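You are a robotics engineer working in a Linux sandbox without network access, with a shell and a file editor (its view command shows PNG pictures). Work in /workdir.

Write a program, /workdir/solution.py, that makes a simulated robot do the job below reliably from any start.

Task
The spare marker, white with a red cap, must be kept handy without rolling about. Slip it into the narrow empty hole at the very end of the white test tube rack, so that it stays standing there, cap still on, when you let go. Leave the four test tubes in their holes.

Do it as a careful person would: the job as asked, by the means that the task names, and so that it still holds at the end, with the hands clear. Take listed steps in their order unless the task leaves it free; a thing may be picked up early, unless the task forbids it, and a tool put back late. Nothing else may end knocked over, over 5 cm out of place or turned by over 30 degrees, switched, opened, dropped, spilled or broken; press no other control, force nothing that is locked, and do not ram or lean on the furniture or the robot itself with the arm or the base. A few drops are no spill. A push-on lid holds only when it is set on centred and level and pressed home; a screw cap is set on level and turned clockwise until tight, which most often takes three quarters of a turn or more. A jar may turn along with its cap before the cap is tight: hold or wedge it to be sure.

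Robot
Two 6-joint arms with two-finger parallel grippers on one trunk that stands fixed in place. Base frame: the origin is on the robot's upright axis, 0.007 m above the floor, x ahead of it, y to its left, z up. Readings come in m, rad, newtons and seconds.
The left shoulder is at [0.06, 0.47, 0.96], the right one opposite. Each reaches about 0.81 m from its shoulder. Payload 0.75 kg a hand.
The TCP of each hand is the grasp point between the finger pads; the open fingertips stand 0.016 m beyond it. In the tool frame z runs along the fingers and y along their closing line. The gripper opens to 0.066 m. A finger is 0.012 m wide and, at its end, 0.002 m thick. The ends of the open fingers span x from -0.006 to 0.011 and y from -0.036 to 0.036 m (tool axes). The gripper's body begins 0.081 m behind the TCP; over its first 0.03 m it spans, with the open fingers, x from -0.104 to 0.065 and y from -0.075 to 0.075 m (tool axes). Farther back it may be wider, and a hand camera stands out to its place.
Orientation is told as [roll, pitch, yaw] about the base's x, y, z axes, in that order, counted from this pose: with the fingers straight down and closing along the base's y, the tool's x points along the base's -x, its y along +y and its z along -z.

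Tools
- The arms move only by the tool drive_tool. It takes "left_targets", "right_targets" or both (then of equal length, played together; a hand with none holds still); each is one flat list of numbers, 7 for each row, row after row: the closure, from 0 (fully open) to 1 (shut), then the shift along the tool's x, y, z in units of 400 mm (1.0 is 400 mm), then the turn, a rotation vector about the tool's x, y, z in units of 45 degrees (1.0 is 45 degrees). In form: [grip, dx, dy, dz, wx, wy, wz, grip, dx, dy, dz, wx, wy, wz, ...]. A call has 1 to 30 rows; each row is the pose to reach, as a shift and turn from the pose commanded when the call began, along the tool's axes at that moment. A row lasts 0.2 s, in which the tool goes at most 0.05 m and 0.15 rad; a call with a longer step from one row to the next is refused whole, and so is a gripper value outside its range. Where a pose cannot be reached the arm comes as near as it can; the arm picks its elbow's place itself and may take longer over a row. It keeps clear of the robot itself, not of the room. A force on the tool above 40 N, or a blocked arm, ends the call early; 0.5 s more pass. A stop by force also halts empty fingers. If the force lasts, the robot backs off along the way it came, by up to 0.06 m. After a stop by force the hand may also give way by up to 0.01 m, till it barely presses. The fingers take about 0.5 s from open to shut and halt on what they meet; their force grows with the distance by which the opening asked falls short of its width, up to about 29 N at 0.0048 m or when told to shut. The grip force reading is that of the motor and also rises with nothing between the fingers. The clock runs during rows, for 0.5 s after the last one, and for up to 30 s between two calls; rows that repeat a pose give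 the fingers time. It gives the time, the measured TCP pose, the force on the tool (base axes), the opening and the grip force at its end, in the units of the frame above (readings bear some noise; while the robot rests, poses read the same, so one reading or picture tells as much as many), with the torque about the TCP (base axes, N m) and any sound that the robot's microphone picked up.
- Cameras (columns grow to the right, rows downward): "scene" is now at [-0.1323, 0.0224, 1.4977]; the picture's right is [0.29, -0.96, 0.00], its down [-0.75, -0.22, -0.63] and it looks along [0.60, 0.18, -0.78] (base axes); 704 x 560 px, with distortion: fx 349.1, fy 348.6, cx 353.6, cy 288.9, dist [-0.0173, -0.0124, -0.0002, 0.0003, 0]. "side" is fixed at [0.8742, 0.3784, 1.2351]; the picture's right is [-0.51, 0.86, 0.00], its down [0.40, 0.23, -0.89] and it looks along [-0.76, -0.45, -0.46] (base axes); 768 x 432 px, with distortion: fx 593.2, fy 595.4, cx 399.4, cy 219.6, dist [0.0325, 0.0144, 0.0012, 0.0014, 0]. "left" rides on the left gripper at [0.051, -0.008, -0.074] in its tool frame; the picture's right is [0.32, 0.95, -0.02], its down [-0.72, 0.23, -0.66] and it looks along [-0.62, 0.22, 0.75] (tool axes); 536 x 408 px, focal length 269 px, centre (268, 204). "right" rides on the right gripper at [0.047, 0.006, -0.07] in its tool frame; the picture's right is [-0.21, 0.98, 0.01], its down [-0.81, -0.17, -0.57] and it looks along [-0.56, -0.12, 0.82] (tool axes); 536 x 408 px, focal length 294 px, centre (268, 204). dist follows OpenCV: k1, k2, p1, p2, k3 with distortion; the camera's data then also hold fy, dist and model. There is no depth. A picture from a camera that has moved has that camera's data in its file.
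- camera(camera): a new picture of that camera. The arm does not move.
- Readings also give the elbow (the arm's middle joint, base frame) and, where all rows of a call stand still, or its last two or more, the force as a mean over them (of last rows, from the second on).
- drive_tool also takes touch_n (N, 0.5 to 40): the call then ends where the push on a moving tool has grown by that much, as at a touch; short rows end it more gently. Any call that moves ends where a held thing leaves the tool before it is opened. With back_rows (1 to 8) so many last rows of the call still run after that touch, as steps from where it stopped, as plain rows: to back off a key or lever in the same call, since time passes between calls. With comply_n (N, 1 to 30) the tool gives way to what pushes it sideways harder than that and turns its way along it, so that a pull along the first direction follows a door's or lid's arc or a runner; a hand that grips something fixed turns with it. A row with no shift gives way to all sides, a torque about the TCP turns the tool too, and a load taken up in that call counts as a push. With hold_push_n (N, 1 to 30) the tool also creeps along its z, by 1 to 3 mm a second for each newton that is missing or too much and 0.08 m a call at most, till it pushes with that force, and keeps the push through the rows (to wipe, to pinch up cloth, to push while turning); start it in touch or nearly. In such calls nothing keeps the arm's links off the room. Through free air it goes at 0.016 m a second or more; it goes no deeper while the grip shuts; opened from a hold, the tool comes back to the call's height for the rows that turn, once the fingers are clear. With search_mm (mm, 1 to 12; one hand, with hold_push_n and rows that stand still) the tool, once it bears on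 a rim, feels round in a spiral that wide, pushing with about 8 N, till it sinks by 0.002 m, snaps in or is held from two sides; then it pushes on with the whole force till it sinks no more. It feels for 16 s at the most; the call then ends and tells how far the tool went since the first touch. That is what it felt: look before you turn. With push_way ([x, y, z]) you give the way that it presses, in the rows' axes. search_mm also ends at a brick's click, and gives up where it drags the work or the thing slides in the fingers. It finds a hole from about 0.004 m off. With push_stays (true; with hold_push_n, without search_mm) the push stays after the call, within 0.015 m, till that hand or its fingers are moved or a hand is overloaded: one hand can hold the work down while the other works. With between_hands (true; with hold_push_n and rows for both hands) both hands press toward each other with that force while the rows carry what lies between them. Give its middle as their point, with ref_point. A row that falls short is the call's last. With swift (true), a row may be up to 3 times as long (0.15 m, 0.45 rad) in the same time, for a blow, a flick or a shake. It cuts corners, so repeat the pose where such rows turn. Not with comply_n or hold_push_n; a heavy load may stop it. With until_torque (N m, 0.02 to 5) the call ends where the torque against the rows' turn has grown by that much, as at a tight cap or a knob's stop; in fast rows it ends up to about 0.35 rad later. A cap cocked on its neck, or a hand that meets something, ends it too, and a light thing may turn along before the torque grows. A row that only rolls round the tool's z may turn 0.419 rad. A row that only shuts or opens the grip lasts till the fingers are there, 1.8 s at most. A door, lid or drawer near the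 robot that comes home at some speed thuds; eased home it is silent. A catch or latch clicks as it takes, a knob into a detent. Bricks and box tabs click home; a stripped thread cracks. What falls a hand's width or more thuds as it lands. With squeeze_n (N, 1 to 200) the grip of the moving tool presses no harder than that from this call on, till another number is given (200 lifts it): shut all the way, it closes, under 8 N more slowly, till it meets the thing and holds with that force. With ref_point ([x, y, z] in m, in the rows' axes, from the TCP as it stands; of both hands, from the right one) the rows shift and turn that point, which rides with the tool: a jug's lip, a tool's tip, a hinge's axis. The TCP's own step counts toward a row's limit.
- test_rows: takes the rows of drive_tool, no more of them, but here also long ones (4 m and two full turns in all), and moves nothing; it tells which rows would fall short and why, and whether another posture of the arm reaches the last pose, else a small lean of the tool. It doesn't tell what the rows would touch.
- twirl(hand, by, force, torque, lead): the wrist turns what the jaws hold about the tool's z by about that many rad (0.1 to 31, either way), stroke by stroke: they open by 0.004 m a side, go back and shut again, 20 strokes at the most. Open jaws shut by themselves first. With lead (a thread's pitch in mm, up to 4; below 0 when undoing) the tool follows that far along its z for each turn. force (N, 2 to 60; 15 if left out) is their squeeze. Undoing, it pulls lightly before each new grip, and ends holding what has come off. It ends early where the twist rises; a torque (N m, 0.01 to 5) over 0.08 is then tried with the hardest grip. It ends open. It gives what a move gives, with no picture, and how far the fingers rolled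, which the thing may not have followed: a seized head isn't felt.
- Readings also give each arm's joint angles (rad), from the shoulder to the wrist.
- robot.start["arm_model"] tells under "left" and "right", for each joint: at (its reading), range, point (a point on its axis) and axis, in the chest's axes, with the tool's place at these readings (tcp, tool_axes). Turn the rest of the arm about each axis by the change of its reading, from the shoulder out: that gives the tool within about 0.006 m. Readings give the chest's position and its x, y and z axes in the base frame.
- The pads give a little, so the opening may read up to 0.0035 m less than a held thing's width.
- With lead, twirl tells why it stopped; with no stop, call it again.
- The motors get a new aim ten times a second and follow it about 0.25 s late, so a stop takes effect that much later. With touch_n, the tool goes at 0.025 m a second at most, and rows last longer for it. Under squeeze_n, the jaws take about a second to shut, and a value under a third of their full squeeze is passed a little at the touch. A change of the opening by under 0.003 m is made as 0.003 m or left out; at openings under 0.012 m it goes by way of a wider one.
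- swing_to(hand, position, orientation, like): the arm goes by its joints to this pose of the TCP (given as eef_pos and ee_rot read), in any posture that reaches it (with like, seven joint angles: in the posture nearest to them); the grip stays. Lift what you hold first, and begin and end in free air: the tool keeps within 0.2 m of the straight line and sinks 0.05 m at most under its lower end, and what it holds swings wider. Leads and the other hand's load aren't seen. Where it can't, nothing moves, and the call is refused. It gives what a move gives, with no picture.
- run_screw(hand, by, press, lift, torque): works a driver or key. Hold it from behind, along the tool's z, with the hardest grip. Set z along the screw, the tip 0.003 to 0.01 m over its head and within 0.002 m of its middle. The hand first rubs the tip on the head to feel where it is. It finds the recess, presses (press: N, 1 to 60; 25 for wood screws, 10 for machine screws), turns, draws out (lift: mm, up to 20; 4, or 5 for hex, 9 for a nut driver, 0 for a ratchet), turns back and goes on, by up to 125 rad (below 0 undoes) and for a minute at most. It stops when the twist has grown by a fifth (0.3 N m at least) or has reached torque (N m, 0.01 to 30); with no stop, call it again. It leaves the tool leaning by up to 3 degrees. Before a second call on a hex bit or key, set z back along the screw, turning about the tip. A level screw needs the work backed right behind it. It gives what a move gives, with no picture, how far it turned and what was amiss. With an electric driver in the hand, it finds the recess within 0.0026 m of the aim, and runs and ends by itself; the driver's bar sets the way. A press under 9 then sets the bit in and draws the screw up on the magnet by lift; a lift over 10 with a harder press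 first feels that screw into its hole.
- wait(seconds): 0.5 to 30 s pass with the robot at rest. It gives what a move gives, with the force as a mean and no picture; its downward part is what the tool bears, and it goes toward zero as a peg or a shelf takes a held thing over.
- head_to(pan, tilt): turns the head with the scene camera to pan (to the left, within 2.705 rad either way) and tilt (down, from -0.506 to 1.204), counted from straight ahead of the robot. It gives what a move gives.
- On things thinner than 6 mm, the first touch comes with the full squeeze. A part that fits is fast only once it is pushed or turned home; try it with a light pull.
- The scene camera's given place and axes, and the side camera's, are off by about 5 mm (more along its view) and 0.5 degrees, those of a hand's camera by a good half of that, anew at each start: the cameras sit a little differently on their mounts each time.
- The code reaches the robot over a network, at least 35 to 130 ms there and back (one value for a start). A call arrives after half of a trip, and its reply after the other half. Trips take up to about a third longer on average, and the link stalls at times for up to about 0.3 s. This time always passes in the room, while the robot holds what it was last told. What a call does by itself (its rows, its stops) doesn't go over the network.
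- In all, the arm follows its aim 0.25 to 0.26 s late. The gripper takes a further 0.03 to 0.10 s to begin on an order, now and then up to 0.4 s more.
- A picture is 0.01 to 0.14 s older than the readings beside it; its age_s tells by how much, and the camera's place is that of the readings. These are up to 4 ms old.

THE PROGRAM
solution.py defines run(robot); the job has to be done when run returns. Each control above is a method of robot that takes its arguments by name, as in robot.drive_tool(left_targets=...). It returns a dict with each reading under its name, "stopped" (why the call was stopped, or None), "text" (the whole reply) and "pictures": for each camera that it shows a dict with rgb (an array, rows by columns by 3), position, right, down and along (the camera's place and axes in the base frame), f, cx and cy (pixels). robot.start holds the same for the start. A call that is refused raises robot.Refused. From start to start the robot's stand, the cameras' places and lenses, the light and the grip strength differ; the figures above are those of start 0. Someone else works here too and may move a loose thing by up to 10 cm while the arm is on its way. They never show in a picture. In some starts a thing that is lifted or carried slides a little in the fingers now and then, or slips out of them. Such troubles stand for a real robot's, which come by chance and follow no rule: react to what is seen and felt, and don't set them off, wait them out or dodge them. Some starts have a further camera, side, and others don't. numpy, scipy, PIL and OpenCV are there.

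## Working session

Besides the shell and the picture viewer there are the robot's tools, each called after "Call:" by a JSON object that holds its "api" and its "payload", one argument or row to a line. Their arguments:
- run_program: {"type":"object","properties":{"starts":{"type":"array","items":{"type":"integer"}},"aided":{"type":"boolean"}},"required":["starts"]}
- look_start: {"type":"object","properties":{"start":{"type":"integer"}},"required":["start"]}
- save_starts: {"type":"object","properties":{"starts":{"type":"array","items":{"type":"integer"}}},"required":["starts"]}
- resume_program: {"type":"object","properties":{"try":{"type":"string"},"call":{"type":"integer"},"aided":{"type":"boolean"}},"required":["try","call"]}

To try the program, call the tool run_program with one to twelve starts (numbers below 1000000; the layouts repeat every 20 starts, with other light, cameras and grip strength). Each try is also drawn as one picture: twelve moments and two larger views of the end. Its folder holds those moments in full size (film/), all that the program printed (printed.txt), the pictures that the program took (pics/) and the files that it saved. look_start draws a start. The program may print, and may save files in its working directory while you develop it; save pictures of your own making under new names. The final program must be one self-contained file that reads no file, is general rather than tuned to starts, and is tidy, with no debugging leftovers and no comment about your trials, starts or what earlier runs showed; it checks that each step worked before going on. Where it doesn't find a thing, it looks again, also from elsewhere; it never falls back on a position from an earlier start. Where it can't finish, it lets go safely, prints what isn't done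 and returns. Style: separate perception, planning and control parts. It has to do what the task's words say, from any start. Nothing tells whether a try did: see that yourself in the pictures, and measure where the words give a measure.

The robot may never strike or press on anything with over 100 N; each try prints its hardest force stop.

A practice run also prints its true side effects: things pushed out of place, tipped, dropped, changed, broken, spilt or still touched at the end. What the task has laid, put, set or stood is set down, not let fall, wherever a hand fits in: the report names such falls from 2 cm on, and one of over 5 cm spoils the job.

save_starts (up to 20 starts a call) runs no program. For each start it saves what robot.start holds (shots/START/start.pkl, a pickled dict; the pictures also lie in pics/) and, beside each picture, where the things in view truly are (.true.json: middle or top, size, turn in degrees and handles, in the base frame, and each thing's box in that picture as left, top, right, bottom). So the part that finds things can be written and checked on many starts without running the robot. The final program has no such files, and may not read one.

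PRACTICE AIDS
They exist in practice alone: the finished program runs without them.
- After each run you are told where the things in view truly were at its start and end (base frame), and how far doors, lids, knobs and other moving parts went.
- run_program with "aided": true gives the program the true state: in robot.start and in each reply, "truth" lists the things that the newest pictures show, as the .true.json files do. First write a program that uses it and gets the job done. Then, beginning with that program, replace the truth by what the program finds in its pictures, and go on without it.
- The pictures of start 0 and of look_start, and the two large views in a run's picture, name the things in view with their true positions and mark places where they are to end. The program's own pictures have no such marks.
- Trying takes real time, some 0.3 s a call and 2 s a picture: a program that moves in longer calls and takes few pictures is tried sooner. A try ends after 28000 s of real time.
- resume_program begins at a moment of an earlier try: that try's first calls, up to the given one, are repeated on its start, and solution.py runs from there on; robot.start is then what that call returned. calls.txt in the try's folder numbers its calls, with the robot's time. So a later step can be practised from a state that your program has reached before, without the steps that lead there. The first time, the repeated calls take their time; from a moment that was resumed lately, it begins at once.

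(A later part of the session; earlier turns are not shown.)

Call:
{"api": "run_program", "payload": {
  "starts": [202,206,208,213,210,215],
  "aided": true
}}

```text
start 202: the program ran to its end; ended at 658 s after 367 calls; force stops 0; side effects: marker red on the floor; marker red/cap on the floor; picture: runs/011_start202/film.png
truly, at the start (base frame, m): marker middle [0.345, -0.052, 0.806], turned -83.0 degrees; sixth rack hole top [0.428, 0.098, 0.803], turned -91.0 degrees; test tube middle [0.43, 0.175, 0.878], turned -91.0 degrees; test tube middle [0.429, 0.149, 0.878], turned -91.0 degrees; test tube middle [0.431, 0.201, 0.878], turned -91.0 degrees; test tube middle [0.431, 0.227, 0.878], turned -91.0 degrees; marker cap middle [0.293, -0.058, 0.806], turned -83.0 degrees; test tube rack middle [0.43, 0.162, 0.836], turned -91.0 degrees; lab beaker middle [0.556, 0.261, 0.846], turned -138.0 degrees; conical flask middle [0.585, 0.141, 0.871], turned -20.0 degrees; stirring rod middle [0.587, -0.199, 0.802], turned -67.0 degrees; conical flask middle [0.643, -0.04, 0.871], turned -86.0 degrees; bottle cap middle [0.598, 0.452, 0.952], turned -67.0 degrees; conical flask middle [0.694, -0.139, 0.871], turned -52.0 degrees; sample bottle middle [0.598, 0.452, 0.878], turned -67.0 degrees
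truly, at the end (base frame, m): sixth rack hole top [0.428, 0.098, 0.803], turned -91.0 degrees; test tube middle [0.431, 0.227, 0.878], turned -91.0 degrees; test tube middle [0.431, 0.201, 0.878], turned -91.0 degrees; test tube middle [0.43, 0.175, 0.878], turned -91.0 degrees; test tube middle [0.429, 0.149, 0.878], turned -91.0 degrees; test tube rack middle [0.43, 0.162, 0.836], turned -91.0 degrees; lab beaker middle [0.556, 0.261, 0.846], turned -138.0 degrees; sample bottle middle [0.598, 0.452, 0.878], turned -67.0 degrees; sample bottle middle [0.546, 0.547, 0.878], turned -91.0 degrees; conical flask middle [0.585, 0.141, 0.871], turned -20.0 degrees; stirring rod middle [0.587, -0.199, 0.802], turned -67.0 degrees; lab beaker middle [0.675, 0.363, 0.846], turned -40.0 degrees
truly, parts that move: right glassware cupboard door turns from 0 (shut) to 108 (open) degrees: 0 at the start, 0 to 0 on the way, 0 at the end; left glassware cupboard door turns from 0 (shut) to 108 (open) degrees: 0 at the start, 0 to 0 on the way, 0 at the end; top bench drawer slides from 0 (shut) to 475 (open) mm: 0 at the start, 0 to 0 on the way, 0 at the end; dial turns from 0 (shut) to 355 (open) degrees: 0 at the start, 0 to 0 on the way, 0 at the end; distiller power switch turns from 0 (shut) to 50 (open) degrees: -0 at the start, -0 to -0 on the way, -0 at the end
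mode putdown
Starting again: injected
Starting again: stopped in row 7 (left hand): the held thing left the tool; the commanded pose is now the measured one
Starting again: no hand reaches the marker
Starting again: no hand reaches the marker
Starting again: no hand reaches the marker
Starting again: no hand reaches the marker
Starting again: the marker is not found
Starting again: no hand reaches the marker
Starting again: the marker is not found
Not done: the marker is not seen standing in the end hole; the marker is not found

start 206: the program ran to its end; ended at 225 s after 143 calls; force stops 0; side effects: none; picture: runs/011_start206/film.png
truly, at the start (base frame, m): marker middle [0.31, -0.103, 0.817], turned -96.0 degrees; sixth rack hole top [0.422, 0.025, 0.814], turned -103.0 degrees; test tube middle [0.44, 0.101, 0.889], turned -103.0 degrees; test tube middle [0.434, 0.076, 0.889], turned -103.0 degrees; test tube middle [0.445, 0.126, 0.889], turned -103.0 degrees; test tube middle [0.451, 0.152, 0.889], turned -103.0 degrees; test tube rack middle [0.437, 0.088, 0.847], turned -103.0 degrees; marker cap middle [0.258, -0.098, 0.817], turned -96.0 degrees; lab beaker middle [0.56, 0.127, 0.857], turned -73.0 degrees; stirring rod middle [0.517, -0.368, 0.813], turned -84.0 degrees; conical flask middle [0.624, -0.245, 0.882], turned -132.0 degrees; conical flask middle [0.641, -0.127, 0.882], turned -59.0 degrees; conical flask middle [0.622, 0.032, 0.882], turned -44.0 degrees; bottle cap middle [0.648, 0.34, 0.963], turned -85.0 degrees; dial middle [0.598, -0.473, 0.857], turned to 0.0 degrees (shut 0.0, open 355.0); marker middle [0.665, -0.367, 0.817], turned 64.0 degrees
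truly, at the end (base frame, m): marker middle [0.428, 0.025, 0.876], turned 105.0 degrees; sixth rack hole top [0.425, 0.024, 0.814], turned -102.0 degrees; test tube middle [0.452, 0.151, 0.889], turned -102.0 degrees; test tube middle [0.446, 0.126, 0.889], turned -102.0 degrees; test tube middle [0.441, 0.101, 0.889], turned -102.0 degrees; test tube middle [0.436, 0.075, 0.889], turned -102.0 degrees; stirring rod middle [0.517, -0.368, 0.813], turned -84.0 degrees; marker cap middle [0.428, 0.025, 0.928], turned 105.0 degrees; bottle cap middle [0.648, 0.34, 0.963], turned -85.0 degrees; test tube rack middle [0.438, 0.088, 0.847], turned -102.0 degrees; bottle cap middle [0.636, 0.438, 0.963], turned -104.0 degrees; lab beaker middle [0.56, 0.127, 0.857], turned -73.0 degrees; sample bottle middle [0.648, 0.34, 0.889], turned -85.0 degrees; dial middle [0.598, -0.473, 0.857], turned to 0.0 degrees (shut 0.0, open 355.0); sample bottle middle [0.636, 0.438, 0.889], turned -104.0 degrees; conical flask middle [0.624, -0.245, 0.882], turned -132.0 degrees
truly, parts that move: dial turns from 0 (shut) to 355 (open) degrees: 0 at the start, 0 to 0 on the way, 0 at the end; right glassware cupboard door turns from 0 (shut) to 108 (open) degrees: 0 at the start, 0 to 0 on the way, 0 at the end
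mode fifth
Starting again: injected
The marker stands in the end hole of the rack.

start 208: the program ran to its end; ended at 185 s after 76 calls; force stops 0; side effects: none; picture: runs/011_start208/film.png
truly, at the start (base frame, m): marker middle [0.329, -0.097, 0.817], turned -97.0 degrees; sixth rack hole top [0.466, 0.019, 0.814], turned -92.0 degrees; test tube middle [0.469, 0.097, 0.889], turned -92.0 degrees; test tube middle [0.468, 0.071, 0.889], turned -92.0 degrees; test tube middle [0.47, 0.123, 0.889], turned -92.0 degrees; test tube middle [0.471, 0.149, 0.889], turned -92.0 degrees; test tube rack middle [0.468, 0.084, 0.847], turned -92.0 degrees; marker cap middle [0.277, -0.09, 0.817], turned -97.0 degrees; conical flask middle [0.587, -0.041, 0.882], turned -139.0 degrees; lab beaker middle [0.622, 0.107, 0.857], turned -114.0 degrees; stirring rod middle [0.517, -0.357, 0.813], turned -88.0 degrees; conical flask middle [0.624, -0.252, 0.882], turned -123.0 degrees; conical flask middle [0.648, -0.144, 0.882], turned -82.0 degrees; bottle cap middle [0.672, 0.332, 0.963], turned -43.0 degrees; dial middle [0.609, -0.472, 0.858], turned to 0.0 degrees (shut 0.0, open 355.0); marker middle [0.678, -0.368, 0.817], turned 63.0 degrees
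truly, at the end (base frame, m): marker middle [0.471, -0.046, 0.872], turned 100.0 degrees; sixth rack hole top [0.466, 0.019, 0.814], turned -92.0 degrees; test tube middle [0.471, 0.149, 0.889], turned -92.0 degrees; test tube middle [0.47, 0.123, 0.889], turned -92.0 degrees; stirring rod middle [0.517, -0.357, 0.813], turned -88.0 degrees; test tube middle [0.469, 0.097, 0.889], turned -92.0 degrees; marker cap middle [0.471, -0.046, 0.925], turned 100.0 degrees; test tube middle [0.468, 0.071, 0.889], turned -92.0 degrees; test tube rack middle [0.468, 0.084, 0.847], turned -92.0 degrees; bottle cap middle [0.672, 0.332, 0.963], turned -43.0 degrees; conical flask middle [0.624, -0.252, 0.882], turned -123.0 degrees; bottle cap middle [0.667, 0.438, 0.963], turned -105.0 degrees; dial middle [0.609, -0.472, 0.858], turned to 0.0 degrees (shut 0.0, open 355.0); kitchen timer middle [0.609, -0.472, 0.827], turned -112.0 degrees; sample bottle middle [0.672, 0.332, 0.889], turned -43.0 degrees; sample bottle middle [0.667, 0.438, 0.889], turned -105.0 degrees
truly, parts that move: dial turns from 0 (shut) to 355 (open) degrees: 0 at the start, 0 to 0 on the way, 0 at the end; distiller power switch turns from 0 (shut) to 50 (open) degrees: -0 at the start, -0 to -0 on the way, -0 at the end; right glassware cupboard door turns from 0 (shut) to 108 (open) degrees: 0 at the start, 0 to 0 on the way, 0 at the end
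mode drop_wait
Starting again: the marker has left the fingers
Starting again: no hand reaches the marker
Starting again: no hand reaches the marker
Starting again: no hand reaches the marker
Starting again: no hand reaches the marker
Starting again: no hand reaches the marker
Starting again: no hand reaches the marker
Starting again: no hand reaches the marker
Starting again: no hand reaches the marker
Not done: the marker is not seen standing in the end hole; no hand reaches the marker

start 213: the program ran to its end; ended at 160 s after 76 calls; force stops 0; side effects: none; picture: runs/011_start213/film.png
truly, at the start (base frame, m): marker middle [0.334, 0.005, 0.813], turned -85.0 degrees; sixth rack hole top [0.438, 0.141, 0.809], turned -93.0 degrees; test tube middle [0.445, 0.271, 0.884], turned -93.0 degrees; test tube middle [0.443, 0.245, 0.884], turned -93.0 degrees; marker cap middle [0.282, 0.0, 0.813], turned -85.0 degrees; test tube middle [0.442, 0.219, 0.884], turned -93.0 degrees; test tube middle [0.441, 0.193, 0.884], turned -93.0 degrees; test tube rack middle [0.441, 0.206, 0.843], turned -93.0 degrees; stirring rod middle [0.527, -0.226, 0.809], turned -65.0 degrees; conical flask middle [0.617, -0.114, 0.878], turned -114.0 degrees; lab beaker middle [0.557, 0.307, 0.853], turned -43.0 degrees; bottle cap middle [0.593, 0.499, 0.959], turned -139.0 degrees; conical flask middle [0.667, -0.016, 0.878], turned -94.0 degrees; sample bottle middle [0.593, 0.499, 0.884], turned -139.0 degrees; bottle cap middle [0.55, 0.599, 0.959], turned -92.0 degrees; lab beaker middle [0.659, 0.389, 0.853], turned 35.0 degrees
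truly, at the end (base frame, m): marker middle [0.356, 0.134, 0.868], turned 18.0 degrees; sixth rack hole top [0.438, 0.141, 0.809], turned -93.0 degrees; test tube middle [0.445, 0.271, 0.884], turned -93.0 degrees; test tube middle [0.443, 0.245, 0.884], turned -93.0 degrees; marker cap middle [0.356, 0.134, 0.92], turned 18.0 degrees; test tube middle [0.442, 0.219, 0.884], turned -93.0 degrees; test tube middle [0.441, 0.193, 0.884], turned -93.0 degrees; test tube rack middle [0.441, 0.206, 0.843], turned -93.0 degrees; lab beaker middle [0.557, 0.307, 0.853], turned -43.0 degrees; bottle cap middle [0.593, 0.499, 0.959], turned -139.0 degrees; stirring rod middle [0.527, -0.226, 0.809], turned -65.0 degrees; sample bottle middle [0.593, 0.499, 0.884], turned -139.0 degrees; sample bottle middle [0.55, 0.599, 0.884], turned -92.0 degrees; lab beaker middle [0.659, 0.389, 0.853], turned 35.0 degrees; distiller power switch middle [0.691, -0.436, 0.899], turned to -0.0 degrees (shut 0.0, open 50.0)
truly, parts that move: right glassware cupboard door turns from 0 (shut) to 108 (open) degrees: 0 at the start, 0 to 0 on the way, 0 at the end; left glassware cupboard door turns from 0 (shut) to 108 (open) degrees: 0 at the start, 0 to 0 on the way, 0 at the end; distiller power switch turns from 0 (shut) to 50 (open) degrees: -0 at the start, -0 to -0 on the way, -0 at the end
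mode drop_stage
Starting again: injected
Starting again: no hand reaches the marker
Starting again: no hand reaches the marker
Starting again: no hand reaches the marker
Starting again: no hand reaches the marker
Starting again: no hand reaches the marker
Starting again: no hand reaches the marker
Starting again: no hand reaches the marker
Starting again: no hand reaches the marker
Not done: the marker is not seen standing in the end hole; no hand reaches the marker

start 210: the program ran to its end; ended at 154 s after 90 calls; force stops 0; side effects: none; picture: runs/011_start210/film.png
truly, at the start (base frame, m): marker middle [0.32, -0.09, 0.812], turned -91.0 degrees; sixth rack hole top [0.419, 0.055, 0.808], turned -111.0 degrees; test tube middle [0.437, 0.104, 0.884], turned -111.0 degrees; test tube middle [0.446, 0.128, 0.884], turned -111.0 degrees; test tube middle [0.455, 0.153, 0.884], turned -111.0 degrees; test tube middle [0.464, 0.177, 0.884], turned -111.0 degrees; test tube rack middle [0.441, 0.116, 0.842], turned -111.0 degrees; marker cap middle [0.268, -0.089, 0.812], turned -91.0 degrees; stirring rod middle [0.473, -0.288, 0.808], turned -65.0 degrees; conical flask middle [0.579, 0.03, 0.877], turned -107.0 degrees; conical flask middle [0.604, -0.23, 0.877], turned -92.0 degrees; lab beaker middle [0.631, 0.163, 0.852], turned -138.0 degrees; lab beaker middle [0.613, 0.266, 0.852], turned -25.0 degrees; bottle cap middle [0.635, 0.368, 0.958], turned -118.0 degrees; sample bottle middle [0.635, 0.368, 0.883], turned -118.0 degrees; conical flask middle [0.709, -0.112, 0.877], turned -100.0 degrees
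truly, at the end (base frame, m): marker middle [0.416, 0.055, 0.871], turned 108.0 degrees; sixth rack hole top [0.418, 0.055, 0.808], turned -111.0 degrees; test tube middle [0.464, 0.177, 0.884], turned -111.0 degrees; test tube middle [0.455, 0.153, 0.884], turned -111.0 degrees; stirring rod middle [0.473, -0.288, 0.808], turned -65.0 degrees; test tube middle [0.446, 0.128, 0.884], turned -111.0 degrees; test tube middle [0.437, 0.104, 0.884], turned -111.0 degrees; marker cap middle [0.416, 0.055, 0.923], turned 108.0 degrees; bottle cap middle [0.601, 0.476, 0.958], turned -99.0 degrees; bottle cap middle [0.635, 0.368, 0.958], turned -118.0 degrees; test tube rack middle [0.441, 0.116, 0.842], turned -111.0 degrees; conical flask middle [0.604, -0.23, 0.877], turned -92.0 degrees; sample bottle middle [0.601, 0.476, 0.883], turned -99.0 degrees; lab beaker middle [0.613, 0.266, 0.852], turned -25.0 degrees; sample bottle middle [0.635, 0.368, 0.883], turned -118.0 degrees; dial middle [0.637, -0.435, 0.852], turned to 0.0 degrees (shut 0.0, open 355.0)
truly, parts that move: dial turns from 0 (shut) to 355 (open) degrees: 0 at the start, 0 to 0 on the way, 0 at the end; right glassware cupboard door turns from 0 (shut) to 108 (open) degrees: 0 at the start, 0 to 0 on the way, 0 at the end
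mode ('pivot', 18)
Starting again: the right arm fell short of its goal
The marker stands in the end hole of the rack.

start 215: the program ran to its end; ended at 116 s after 84 calls; force stops 0; side effects: none; picture: runs/011_start215/film.png
truly, at the start (base frame, m): marker middle [0.296, -0.091, 0.802], turned -92.0 degrees; sixth rack hole top [0.433, 0.051, 0.799], turned -82.0 degrees; test tube middle [0.426, 0.103, 0.874], turned -82.0 degrees; test tube middle [0.423, 0.129, 0.874], turned -82.0 degrees; test tube middle [0.419, 0.154, 0.874], turned -82.0 degrees; test tube middle [0.415, 0.18, 0.874], turned -82.0 degrees; test tube rack middle [0.424, 0.116, 0.832], turned -82.0 degrees; conical flask middle [0.544, 0.023, 0.867], turned -98.0 degrees; lab beaker middle [0.559, 0.125, 0.842], turned -51.0 degrees; conical flask middle [0.577, -0.188, 0.867], turned -69.0 degrees; stirring rod middle [0.51, -0.294, 0.798], turned -87.0 degrees; marker cap middle [0.244, -0.089, 0.802], turned -92.0 degrees; lab beaker middle [0.614, 0.265, 0.842], turned 24.0 degrees; bottle cap middle [0.604, 0.361, 0.948], turned -126.0 degrees; conical flask middle [0.667, -0.128, 0.867], turned -82.0 degrees; dial middle [0.607, -0.442, 0.842], turned to 0.0 degrees (shut 0.0, open 355.0)
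truly, at the end (base frame, m): marker middle [0.426, 0.051, 0.861], turned 109.0 degrees; sixth rack hole top [0.429, 0.05, 0.799], turned -84.0 degrees; test tube middle [0.415, 0.18, 0.874], turned -84.0 degrees; test tube middle [0.418, 0.154, 0.874], turned -84.0 degrees; test tube middle [0.42, 0.128, 0.874], turned -84.0 degrees; bottle cap middle [0.604, 0.361, 0.948], turned -126.0 degrees; test tube middle [0.423, 0.102, 0.874], turned -84.0 degrees; bottle cap middle [0.588, 0.469, 0.948], turned -100.0 degrees; marker cap middle [0.426, 0.051, 0.913], turned 109.0 degrees; stirring rod middle [0.51, -0.294, 0.798], turned -87.0 degrees; test tube rack middle [0.422, 0.115, 0.832], turned -84.0 degrees; sample bottle middle [0.604, 0.361, 0.874], turned -126.0 degrees; sample bottle middle [0.588, 0.469, 0.874], turned -100.0 degrees; conical flask middle [0.577, -0.188, 0.867], turned -69.0 degrees; dial middle [0.607, -0.442, 0.842], turned to 0.0 degrees (shut 0.0, open 355.0); lab beaker middle [0.614, 0.265, 0.842], turned 24.0 degrees
truly, parts that move: dial turns from 0 (shut) to 355 (open) degrees: 0 at the start, 0 to 0 on the way, 0 at the end
mode ('depth', 0.005)
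The marker stands in the end hole of the rack.
```

```bash
cd /workdir && ls && wc -l src/* dev/* && cat dev/build.sh && cat src/1_geometry.py src/2_vision.py
```

```text
__pycache__
dev
pics
runs
shots
show_truth.py
solution.py
src
src_v1
start0
tmp
   117 src/1_geometry.py
   344 src/2_vision.py
   124 src/3_finders.py
   279 src/4_planning.py
   133 src/5_control.py
   346 src/6_task.py
  1343 dev/_all.py
     2 dev/build.sh
    14 dev/caplog.py
    43 dev/ctl0.py
     3 dev/d.sh
    43 dev/exp1.py
    48 dev/exp2.py
    43 dev/exp3.py
    15 dev/exp4.py
    50 dev/faults.py
    57 dev/hooks.py
    14 dev/jerr.py
    24 dev/jerr2.py
    18 dev/keep.pkl
    90 dev/kin.py
    30 dev/lib.py
     1 dev/modes.py
    11 dev/mont.py
     9 dev/mounts.py
    18 dev/reach.py
     9 dev/replay.py
     2 dev/sub.py
    12 dev/sum.py
    17 dev/t1.py
    40 dev/t2.py
    16 dev/t3.py
    14 dev/t4.py
    10 dev/tr.py
  3339 total
#!/bin/bash
cd /workdir; cat src/[0-9]_*.py > solution.py; [ "$1" = final ] || cat dev/hooks.py $@ >> solution.py; python3 -m py_compile solution.py
"""Stand the red-capped marker in the empty end hole of the test tube rack.

One hand takes the marker with tilted fingers, turns it cap up and lowers it
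into the hole, guided by the camera of the other hand.
"""
import contextlib
import itertools
from collections import namedtuple

import cv2
import numpy as np
from scipy import ndimage
from scipy.spatial.transform import Rotation

# ---------------------------------------------------------------------------
# Geometry and the shapes of the things (metres, radians)
# ---------------------------------------------------------------------------

DEG = np.pi / 180
UP = np.array([0.0, 0.0, 1.0])

MARKER_LENGTH = 0.134
MARKER_RADIUS = 0.0077
CAP_START = 0.0945
CAP_MIDDLE = (CAP_START + MARKER_LENGTH) / 2
PLUG_LENGTH = 0.008

RACK_LENGTH, RACK_WIDTH, RACK_HEIGHT = 0.168, 0.044, 0.075
RACK_SHEET = 0.004
SHELF_DEPTH = 0.0488
HOLE_WIDTH = 0.021
HOLE_DEPTH = RACK_HEIGHT - RACK_SHEET
HOLE_PLACES = (np.arange(6) - 2.5) * 0.026
TUBE_RADIUS = 0.009
TUBE_RISE = 0.079


class Setback(Exception):
    """A step did not work."""


def unit(v):
    v = np.asarray(v, float)
    return v / np.maximum(np.linalg.norm(v, axis=-1, keepdims=True), 1e-12)


def rot(vector):
    return cv2.Rodrigues(np.asarray(vector, float))[0]


def rotvec(matrix):
    return Rotation.from_matrix(matrix).as_rotvec()


def wrap(angle):
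    return (angle + np.pi) % (2 * np.pi) - np.pi


def heading(angle):
    return np.array([np.cos(angle), np.sin(angle), 0.0])


def azimuth(v):
    return np.arctan2(v[1], v[0])


def flat(v):
    return v * [1.0, 1.0, 0.0]


def angle_between(a, b):
    return np.arccos(np.clip(unit(a) @ unit(b), -1, 1))


def angle_about(axis, a, b):
    """Signed turn about a unit axis that takes a toward b."""
    a, b = a - axis * (axis @ a), b - axis * (axis @ b)
    return np.arctan2(axis @ np.cross(a, b), a @ b)


def turn_onto(a, b):
    """Shortest rotation that takes direction a onto direction b."""
    return rot(unit(np.cross(a, b)) * angle_between(a, b))


def frame(z, toward_x):
    """Axes with the given z, and x as near to toward_x as it can be."""
    z = unit(z)
    y = unit(np.cross(z, toward_x))
    return np.column_stack([np.cross(y, z), y, z])


class Pose(namedtuple("Pose", "p R")):
    """A place and three axes (the columns of R)."""

    def to_world(self, points):
        return np.asarray(points) @ self.R.T + self.p

    def to_local(self, points):
        return (points - self.p) @ self.R

    def inverse(self):
        return Pose(-self.p @ self.R, self.R.T)

    def __matmul__(self, other):
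        return Pose(self.to_world(other.p), self.R @ other.R)

    def shifted(self, shift):
        return Pose(self.p + shift, self.R)

    def steps_to(self, goal, step, turn):
        """Even steps up to the goal, none longer than step or turn."""
        shift, spin = goal.p - self.p, rotvec(goal.R @ self.R.T)
        n = int(max(np.linalg.norm(shift) / step, np.linalg.norm(spin) / turn)) + 1
        return [Pose(self.p + shift * k / n, rot(spin * k / n) @ self.R) for k in range(1, n + 1)]


# ---------------------------------------------------------------------------
# Perception: edge models fitted to pictures
# ---------------------------------------------------------------------------

class Body:
    """Something whose pose a fit may change; bloom widens its outline in pixels."""

    def __init__(self, pose, scale=1.0):
        self.pose, self.scale, self.bloom = pose, scale, 0.0

    def place(self, points):
        return self.pose.to_world(np.asarray(points) * self.scale)

    def localise(self, points):
        return self.pose.to_local(points) / self.scale

    def copy(self):
        return type(self)(self.pose, self.scale)


class Edges:
    """Gradient of one picture channel, and a field that scores edge directions."""

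    def __init__(self, channel, signed, floor, usable):
        self.signed, self.usable = signed, usable
        self.gradient = np.dstack([ndimage.gaussian_filter(channel, 0.8, order=o)
                                   for o in ((0, 1), (1, 0))])
        size = np.linalg.norm(self.gradient, axis=2)
        self.noise = max(floor, 1.5 * np.median(size[usable])) if usable.any() else floor
        self.gradient *= usable[..., None]
        self.field = self.code(self.gradient / np.hypot(size, self.noise)[..., None])

    def code(self, v):
        """Directions as they are, or with doubled angle where their sign is unknown."""
        if not self.signed:
            v = np.stack([v[..., 0] ** 2 - v[..., 1] ** 2, 2 * v[..., 0] * v[..., 1]], axis=-1)
        return v.astype(np.float32)


def sample(image, pixels):
    """Bilinear values of an image at (..., 2) pixel places; zero outside."""
    shape = pixels.shape[:-1] + image.shape[2:]
    if pixels.size == 0:
        return np.zeros(shape, np.float32)
    places = np.clip(pixels, -5e3, 5e3).reshape(len(pixels), -1, 2).astype(np.float32)
    return cv2.remap(image.astype(np.float32, copy=False), places, None, cv2.INTER_LINEAR).reshape(shape)


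class View(Body):
    """A picture with its camera, and its brightness and redness edges."""

    def __init__(self, picture):
        axes = np.column_stack([picture["right"], picture["down"], picture["along"]])
        super().__init__(Pose(np.array(picture["position"], float), rot(rotvec(axes))))
        self.focal = np.array([picture["f"], picture.get("fy", picture["f"])])
        self.centre = np.array([picture["cx"], picture["cy"]])
        rgb = np.asarray(picture["rgb"], np.float32)
        self.size = np.array(rgb.shape[1::-1])
        if picture.get("dist") is not None:
            lens = np.diag([*self.focal, 1.0])
            lens[:2, 2] = self.centre
            rgb = cv2.undistort(rgb, lens, np.array(picture["dist"], float))
        peak = cv2.blur(rgb.max(axis=2), (3, 3))
        level = np.percentile(peak, 85)
        rgb /= np.maximum(np.median(rgb[peak >= 0.6 * level], axis=0), 1.0)
        self.brightness = np.log(rgb.mean(axis=2) + 0.25)
        self.redness = rgb[..., 0] - rgb[..., 1:].mean(axis=2)
        self.rgb = rgb
        self.is_red = (self.redness > 0.1) & (self.redness > 0.22 * rgb[..., 0])
        unhidden = ~self._robot_mask((peak < 0.42 * level) & ~self.is_red)
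        self.grey = Edges(self.brightness, False, 0.004, unhidden)
        self.red = Edges(self.redness, True, 0.02, unhidden | ndimage.binary_dilation(self.is_red, iterations=3))

    @staticmethod
    def _robot_mask(dark):
        """The large dark areas, which are the robot's own parts."""
        dark = cv2.morphologyEx(dark.astype(np.uint8), cv2.MORPH_OPEN, np.ones((3, 3), np.uint8))
        _, labels, stats, _ = cv2.connectedComponentsWithStats(dark)
        large = (stats[:, cv2.CC_STAT_AREA] > 1200)[labels] & (dark > 0)
        return cv2.dilate(large.astype(np.uint8), np.ones((9, 9), np.uint8)) > 0

    def project(self, points):
        local = self.pose.to_local(points)
        return local[..., :2] / np.maximum(local[..., 2:], 1e-3) * self.focal + self.centre

    def ray(self, pixel):
        return self.pose.R @ unit([*((pixel - self.centre) / self.focal), 1.0])

    def contains(self, pixels, margin=2):
        return np.all((pixels >= margin) & (pixels < self.size - 1 - margin), axis=-1)


def rack_parts():
    """The rack's boxes, and points with directions along its edges."""
    x, y, half = RACK_LENGTH / 2, RACK_WIDTH / 2, HOLE_WIDTH / 2
    inner = x - RACK_SHEET
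    bars = np.r_[-inner, np.ravel(HOLE_PLACES[:, None] + [-half, half]), inner].reshape(-1, 2)
    boxes = [[(-x, -y, -RACK_HEIGHT), (x, y, -HOLE_DEPTH)]]
    lines = []
    for top in (0.0, -SHELF_DEPTH):
        under = top - RACK_SHEET
        boxes += [[(-x, -y, under), (x, -half, top)], [(-x, half, under), (x, y, top)]]
        boxes += [[(a, -y, under), (b, y, top)] for a, b in bars]
        for z, s in itertools.product((top, under), (-1, 1)):
            lines.append([(-inner, s * y, z), (inner, s * y, z)])
            for c in HOLE_PLACES:
                lines.append([(c - half, s * half, z), (c + half, s * half, z)])
                lines.append([(c + s * half, -half, z), (c + s * half, half, z)])
    for end in (-1, 1):
        boxes.append(np.sort([(end * inner, -y, -RACK_HEIGHT), (end * x, y, 0.0)], axis=0))
        lines.append([(end * x, -y, 0.0), (end * x, y, 0.0)])
        lines += [[(end * a, s * y, -HOLE_DEPTH), (end * a, s * y, -RACK_SHEET)]
                  for a in (x, inner) for s in (-1, 1)]
    points, directions = [], []
    for a, b in np.array(lines):
        length = np.linalg.norm(b - a)
        along = np.linspace(0.003, length - 0.003, int(length / 0.004))
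        points.append(a + along[:, None] * unit(b - a))
        directions.append(np.tile(unit(b - a), (len(along), 1)))
    return np.array(boxes), np.vstack(points), np.vstack(directions)


class Rack(Body):
    """Origin in the middle of the top plate, z up, x toward the empty end."""

    channel = "grey"
    boxes, points, directions = rack_parts()

    @property
    def hole(self):
        return self.place([HOLE_PLACES[-1], 0, 0])

    @property
    def bench(self):
        return self.pose.p[2] - RACK_HEIGHT

    def hides(self, eye, points):
        """Which points the rack hides from the eye."""
        points = self.localise(points)
        rays = unit(self.localise(eye) - points)[:, None, None] + 1e-9
        cuts = (self.boxes + [[1e-4], [-1e-4]] - points[:, None, None]) / rays
        enter, leave = cuts.min(axis=2).max(axis=2), cuts.max(axis=2).min(axis=2)
        return ((leave > enter) & (leave > 0)).any(axis=1)

    def outline(self, eye):
        shown = ~self.hides(eye, self.place(self.points))
        return self.points[shown], self.directions[shown]


class Marker(Body):
    """Origin at the tail with its red plug, z toward the red cap."""

    channel = "red"
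    red_parts = ((0.0, PLUG_LENGTH), (CAP_START, MARKER_LENGTH))

    @property
    def tail(self):
        return self.pose.p

    @property
    def axis(self):
        return self.pose.R[:, 2]

    @property
    def upright(self):
        return self.axis[2] > 0.8

    def stands_in(self, rack, place):
        """Whether it passes, cap up, through the hole at this place along the rack."""
        tail, top = rack.localise(self.place([0 * UP, MARKER_LENGTH * UP]))
        if not tail[2] < 0 < top[2]:
            return False
        crossing = tail + (top - tail) * tail[2] / (tail[2] - top[2])
        return np.abs(crossing - [place, 0, 0]).max() < HOLE_WIDTH / 2

    def seated_in(self, rack):
        return self.stands_in(rack, HOLE_PLACES[-1]) and rack.localise(self.tail)[2] < 0.008 - HOLE_DEPTH

    def hides(self, eye, points):
        """Which points the marker hides from the eye."""
        points = self.localise(points)
        rays = self.localise(eye) - points
        nearest = -np.sum(flat(points) * rays, axis=1) / np.sum(flat(rays) ** 2, axis=1)
        at = points + np.clip(nearest, 0, 1)[:, None] * rays
        return ((np.linalg.norm(flat(at), axis=1) < MARKER_RADIUS + 0.001)
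                & (at[:, 2] > -MARKER_RADIUS) & (at[:, 2] < MARKER_LENGTH))

    def outline(self, eye):
        """Points round the red parts, all directed the same way round."""
        eye = self.localise(eye)
        points, directions = [], []
        half = np.arccos(min(0.95, MARKER_RADIUS / max(np.hypot(*eye[:2]), 1e-6)))
        for low, high in self.red_parts:
            for side in (-1, 1):
                for z in np.linspace(low + 0.002, high - 0.003, int((high - low) / 0.002) + 2):
                    points.append(heading(azimuth(eye) + side * half) * MARKER_RADIUS + z * UP)
                    directions.append(side * UP)
            for z, end in ((low, -1), (high, 1)):
                far_side = end * (eye[2] - z) > 0 and z in (0.0, MARKER_LENGTH)
                for angle in azimuth(eye) + far_side * np.pi + np.linspace(-0.9, 0.9, 9):
                    points.append(heading(angle) * MARKER_RADIUS + z * UP)
                    directions.append(heading(angle + np.pi / 2) * (end if far_side else -end))
        return np.array(points), np.array(directions)


class Trace:
    """The part of a body's outline that a view can show."""

    def __init__(self, view, body, behind=None):
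        self.view, self.body, self.edges = view, body, getattr(view, body.channel)
        self.points, self.directions = body.outline(view.pose.p)
        if behind is not None:
            self.keep(~behind.hides(view.pose.p, body.place(self.points)))
        self.targets = self.normals = self.weights = None

    def keep(self, which):
        self.points, self.directions = self.points[which], self.directions[which]

    def pixels(self):
        return self.view.project(self.body.place(self.points))

    def pixels_and_normals(self):
        pixels = self.pixels()
        along = unit(self.view.project(self.body.place(self.points + 1e-3 * self.directions)) - pixels)
        return pixels, along[:, ::-1] * [1, -1]

    def in_sight(self):
        pixels = self.pixels()
        return self.view.contains(pixels) & (sample(self.edges.usable, pixels) > 0.5)

    def support(self):
        """For each point, from -1 to 1, how well the picture shows an edge there."""
        pixels, normals = self.pixels_and_normals()
        found = sample(self.edges.field, pixels - self.body.bloom * normals)
        return np.sum(found * self.edges.code(normals), axis=1)

    def best_shift(self, reach):
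        """The shift within reach pixels at which the outline fits best, and its score."""
        pixels, normals = self.pixels_and_normals()
        near = self.view.contains(pixels, -reach)
        if near.sum() < 10:
            return np.zeros(2), 0.0
        cells = np.round(pixels[near]).astype(int)
        corner = cells.min(axis=0)
        cells -= corner
        stencil = np.zeros((*(cells.max(axis=0)[::-1] + 1), 2), np.float32)
        np.add.at(stencil, (cells[:, 1], cells[:, 0]), self.edges.code(normals[near]))
        window = cv2.warpAffine(self.edges.field, np.c_[np.eye(2), reach - corner],
                                (stencil.shape[1] + 2 * reach, stencil.shape[0] + 2 * reach))
        scores = cv2.GaussianBlur(cv2.matchTemplate(window, stencil, cv2.TM_CCORR), (0, 0), 0.7)
        _, best, _, where = cv2.minMaxLoc(scores)
        return np.array(where, float) - reach, best

    def aim_at_shift(self, shift):
        pixels, self.normals = self.pixels_and_normals()
        self.targets, self.weights = pixels + shift, np.ones(len(pixels))
        return self

    def aim_at_edges(self, reach):
        """Give each point the likeliest edge within about reach pixels as its target."""
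        self.keep(self.in_sight())
        pixels, self.normals = self.pixels_and_normals()
        offsets = np.arange(-reach - 1, reach + 1.01, 0.5)
        places = pixels[:, None] + offsets[:, None] * self.normals[:, None]
        along = (self.normals[:, ::-1] * [-1, 1])[:, None]
        gradient = sum(sample(self.edges.gradient, places + k * along) for k in (-1.3, 0, 1.3)) / 3
        slope = np.sum(gradient * self.normals[:, None], axis=2)
        slope = np.maximum(slope, 0) if self.edges.signed else np.abs(slope)
        before, middle, after = slope[:, :-2], slope[:, 1:-1], slope[:, 2:]
        askew = np.abs(np.sum(gradient * along, axis=2))[:, 1:-1]
        peaks = middle * ((middle > before) & (middle >= after) & (middle > 1.5 * askew))
        pick = np.arange(len(pixels)), np.argmax(peaks * np.exp(-(offsets[1:-1] / reach) ** 2), axis=1)
        bend = np.maximum(2 * middle[pick] - before[pick] - after[pick], 1e-9)
        found = offsets[1:-1][pick[1]] + 0.25 * np.clip((after[pick] - before[pick]) / bend, -1, 1)
        self.targets = pixels + found[:, None] * self.normals
        self.weights = peaks[pick] ** 2 / (peaks[pick] ** 2 + (1.5 * self.edges.noise) ** 2)
        return self

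    def misses(self):
        return np.sum((self.pixels() - self.targets) * self.normals, axis=1) - self.body.bloom


def freedom(shift=0.0, turn=0.0, scale=0.0, bloom=0.0):
    """How far a body may be from where it is thought, along and about its own axes."""
    return np.r_[np.ones(3) * shift, np.ones(3) * turn * DEG, scale, bloom]


class Fit:
    """Robust least squares that moves bodies, within their freedom, onto picture edges."""

    def __init__(self, freedoms):
        self.anchors = [(body, body.pose, body.scale) for body in freedoms]
        self.spread = np.concatenate(list(freedoms.values()))
        self.free = np.flatnonzero(self.spread)
        self.state = np.zeros(len(self.free))

    def _misses(self, state, traces):
        change = np.zeros(len(self.spread))
        change[self.free] = state * self.spread[self.free]
        for (body, pose, scale), c in zip(self.anchors, change.reshape(len(self.anchors), -1)):
            body.pose, body.scale, body.bloom = pose @ Pose(c[:3], rot(c[3:6])), scale * (1 + c[6]), c[7]
        return np.concatenate([trace.misses() for trace in traces])

    def solve(self, traces, tolerance):
        trust = np.concatenate([trace.weights for trace in traces])
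        identity = np.eye(len(self.state))
        for _ in range(3):
            misses = self._misses(self.state, traces)
            slopes = np.array([self._misses(self.state + 1e-3 * e, traces) - misses for e in identity]) / 1e-3
            weighted = slopes * trust / (1 + (misses / tolerance) ** 2) ** 2
            self.state -= np.linalg.solve(weighted @ slopes.T + identity, weighted @ misses + self.state)
        self._misses(self.state, traces)

    def align(self, sights, reaches):
        """Fit sights, each the arguments of a Trace, to ever nearer edges."""
        for reach in reaches:
            self.solve([Trace(*sight).aim_at_edges(reach) for sight in sights], 0.6 * reach)


def lock_on(view, guesses, reach, slack, tries=8):
    """Slide each guess over the picture, refine the best ones and rank them by support."""
    trace, seen_from, scored = None, None, []
    for guess in guesses:
        direction = guess.localise(view.pose.p)
        if trace is None or angle_between(direction, seen_from) > 15 * DEG:
            trace, seen_from = Trace(view, guess), direction
        trace.body = guess
        scored.append((guess, *trace.best_shift(reach)))
    ranked = []
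    for guess, shift, _ in sorted(scored, key=lambda s: -s[2])[:tries]:
        fit = Fit({guess: slack})
        fit.solve([Trace(view, guess).aim_at_shift(shift)], 1e3)
        fit.align([(view, guess)], (5, 4, 3, 2, 2, 1.5))
        ranked.append((Trace(view, guess).support().sum(), guess))
    return sorted(ranked, key=lambda r: -r[0])


def clarity(view, body, behind=None):
    """Mean support of the part of a body's outline that is in sight."""
    trace = Trace(view, body, behind)
    shown = trace.in_sight()
    return trace.support()[shown].sum() / max(shown.sum(), 0.4 * len(shown), 1)
```

```bash
cd /workdir && cat src/3_finders.py
```

```text
# ---------------------------------------------------------------------------
# Perception: finding the marker and the rack
# ---------------------------------------------------------------------------

CLEAR_MARKER = 0.6
CLEAR_RACK = 0.45


def red_blobs(view):
    """Centre and area of the red patches in a view, largest first."""
    count, labels, stats, _ = cv2.connectedComponentsWithStats(view.is_red.astype(np.uint8))
    blobs = []
    for label in 1 + np.argsort(-stats[1:count, cv2.CC_STAT_AREA])[:40]:
        rows, columns = np.nonzero(labels == label)
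        strength = view.redness[rows, columns]
        core = strength > 0.45 * np.percentile(strength, 80)
        if len(strength) >= 3:
            blobs.append((np.array([columns[core].mean(), rows[core].mean()]), core.sum()))
    return blobs


def find_lying_marker(view):
    """The marker lying level: a red cap and a red plug with white between them."""
    plug_middle = PLUG_LENGTH / 2
    found = []
    for (cap_pixel, cap_area), (plug_pixel, plug_area) in itertools.combinations(red_blobs(view), 2):
        rays = np.array([view.ray(cap_pixel), view.ray(plug_pixel)])
        if rays[:, 2].max() > -0.2 or plug_area > 0.7 * cap_area:
            continue
        rays /= -rays[:, 2:]
        cap, plug = view.pose.p + rays * (CAP_MIDDLE - plug_middle) / np.linalg.norm(rays[0] - rays[1])
        axis = unit(cap - plug)
        marker = Marker(Pose(plug - axis * plug_middle, frame(axis, UP)))
        trace = Trace(view, marker)
        hull = cv2.convexHull(trace.pixels()[trace.points[:, 2] >= CAP_START].astype(np.float32))
        if not 0.3 < cap_area / max(cv2.contourArea(hull), 1) < 2 or np.linalg.norm(cap - view.pose.p) > 1.3:
            continue
        reach = max(2.0, 0.2 * np.sqrt(cap_area))
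        tilt = 6.0 if cap_area > 600 else 0.0
        Fit({marker: freedom(0.02, (8, tilt, 0), bloom=0.5)}).align([(view, marker)], (reach, reach, 3, 2, 2))
        barrel = sample(view.rgb, view.project(marker.place(np.outer(np.linspace(0.02, 0.08, 13), UP))))
        white = np.median(barrel.min(axis=1)) > 0.55 and np.median(np.ptp(barrel, axis=1)) < 0.25
        if white:
            found.append((clarity(view, marker), marker))
    score, marker = max(found, key=lambda f: f[0], default=(0, None))
    return marker if score > CLEAR_MARKER else None


def find_rack_on_bench(view, bench):
    """The rack anywhere within the arms' reach; which end is empty is left open."""
    guesses = [Rack(Pose(np.array([x, y, bench + RACK_HEIGHT]), frame(UP, heading(yaw))))
               for yaw in np.arange(-180, 0, 5) * DEG
               for y in np.arange(-0.4, 0.41, 0.1) for x in np.arange(0.3, 0.61, 0.1)]
    reach = int(0.08 * view.focal[0])
    _, rack = lock_on(view, guesses, reach, freedom((0.05, 0.05, 0.01), (1, 1, 5)), tries=12)[0]
    return rack if clarity(view, rack) > CLEAR_RACK else None


def find_rack_near(view, expected, reach=55):
    """The rack in a hand camera's view, near to where it is expected."""
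    sight = expected.pose.p - view.pose.p
    axes = frame(sight, expected.pose.R[:, 0])
    guesses = [Rack(Pose(expected.pose.p + sight * farther, rot(axes @ turn * DEG) @ expected.pose.R))
               for turn in itertools.product((0, -5, 5), (0, -5, 5), np.arange(-10, 10.1, 2.5))
               for farther in (0, -0.04, 0.04, -0.08, 0.08)]
    _, rack = lock_on(view, guesses, reach, freedom(0.03, 10), tries=12)[0]
    return rack if clarity(view, rack) > CLEAR_RACK else None


def find_marker_near(view, expected, hinge, turns, slack, depths=(0.0,), behind=None):
    """The marker near to where it is expected, turned about its cap and nearer or farther."""
    cap = expected.place(UP * CAP_MIDDLE)
    guesses = []
    for turn, farther in itertools.product(turns, depths):
        swing = rot(hinge * turn * DEG)
        change = Pose(cap + farther * (cap - view.pose.p) - swing @ cap, swing)
        guesses.append(Marker(change @ expected.pose, expected.scale))
    _, marker = lock_on(view, guesses, 60, slack, tries=5)[0]
    return marker if clarity(view, marker, behind) > CLEAR_MARKER else None


def find_marker_again(view, expected, hinge, turns=range(-20, 21)):
    """The marker in a view from a new place, where the readings leave its pose unsure."""
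    slack = freedom(0.02, (4, 4, 0), bloom=0.5)
    return find_marker_near(view, expected, hinge, turns, slack, np.arange(-0.15, 0.151, 0.03))


def find_standing_marker(view, rack):
    """The marker cap up in one of the two empty holes, on its floor or on the shelf."""
    found = []
    for x, depth in itertools.product(HOLE_PLACES[-2:], (HOLE_DEPTH, SHELF_DEPTH)):
        marker = Marker(Pose(rack.place([x, 0, -depth]), rack.pose.R))
        fit, trace = Fit({marker: freedom((0.001, 0.001, 0.0002), (2, 2, 0), bloom=0.3)}), Trace(view, marker, rack)
        fit.solve([trace.aim_at_shift(trace.best_shift(20)[0])], 1e3)
        fit.align([(view, marker, rack)], (5, 3, 2, 2))
        if marker.stands_in(rack, x):
            found.append((clarity(view, marker, rack), marker))
    score, marker = max(found, key=lambda f: f[0], default=(0, None))
    return marker if score > CLEAR_MARKER else None


def tube_signs(view, rack):
    """For each hole, from 0 to 1, how clearly a glass rim shows above it."""
    ring = np.array([heading(a) for a in np.arange(0, 360, 15) * DEG])
    leans = np.array(list(itertools.product(*[np.arange(-0.004, 0.0041, 0.0007)] * 2, [TUBE_RISE])))
    signs = []
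    for x in HOLE_PLACES:
        inside, rim, outside = (
            sample(view.brightness, view.project(rack.place(leans[:, None] + [x, 0, 0] + ring * r)))
            for r in TUBE_RADIUS + np.array([-0.002, 0, 0.002]))
        ridge = np.maximum(np.minimum(inside, outside) - rim, rim - np.maximum(inside, outside))
        signs.append(np.clip(ridge / 0.08, 0, 1).mean(axis=1).max())
    return np.array(signs)


def point_to_empty_end(view, rack):
    """The rack with its x toward the end that holds no tubes, if that is plain."""
    signs = tube_signs(view, rack)
    contrast = signs[:2].mean() - signs[-2:].mean()
    if abs(contrast) < 0.2:
        return None
    return rack if contrast > 0 else Rack(Pose(rack.pose.p, rack.pose.R @ rot(UP * np.pi)))
```

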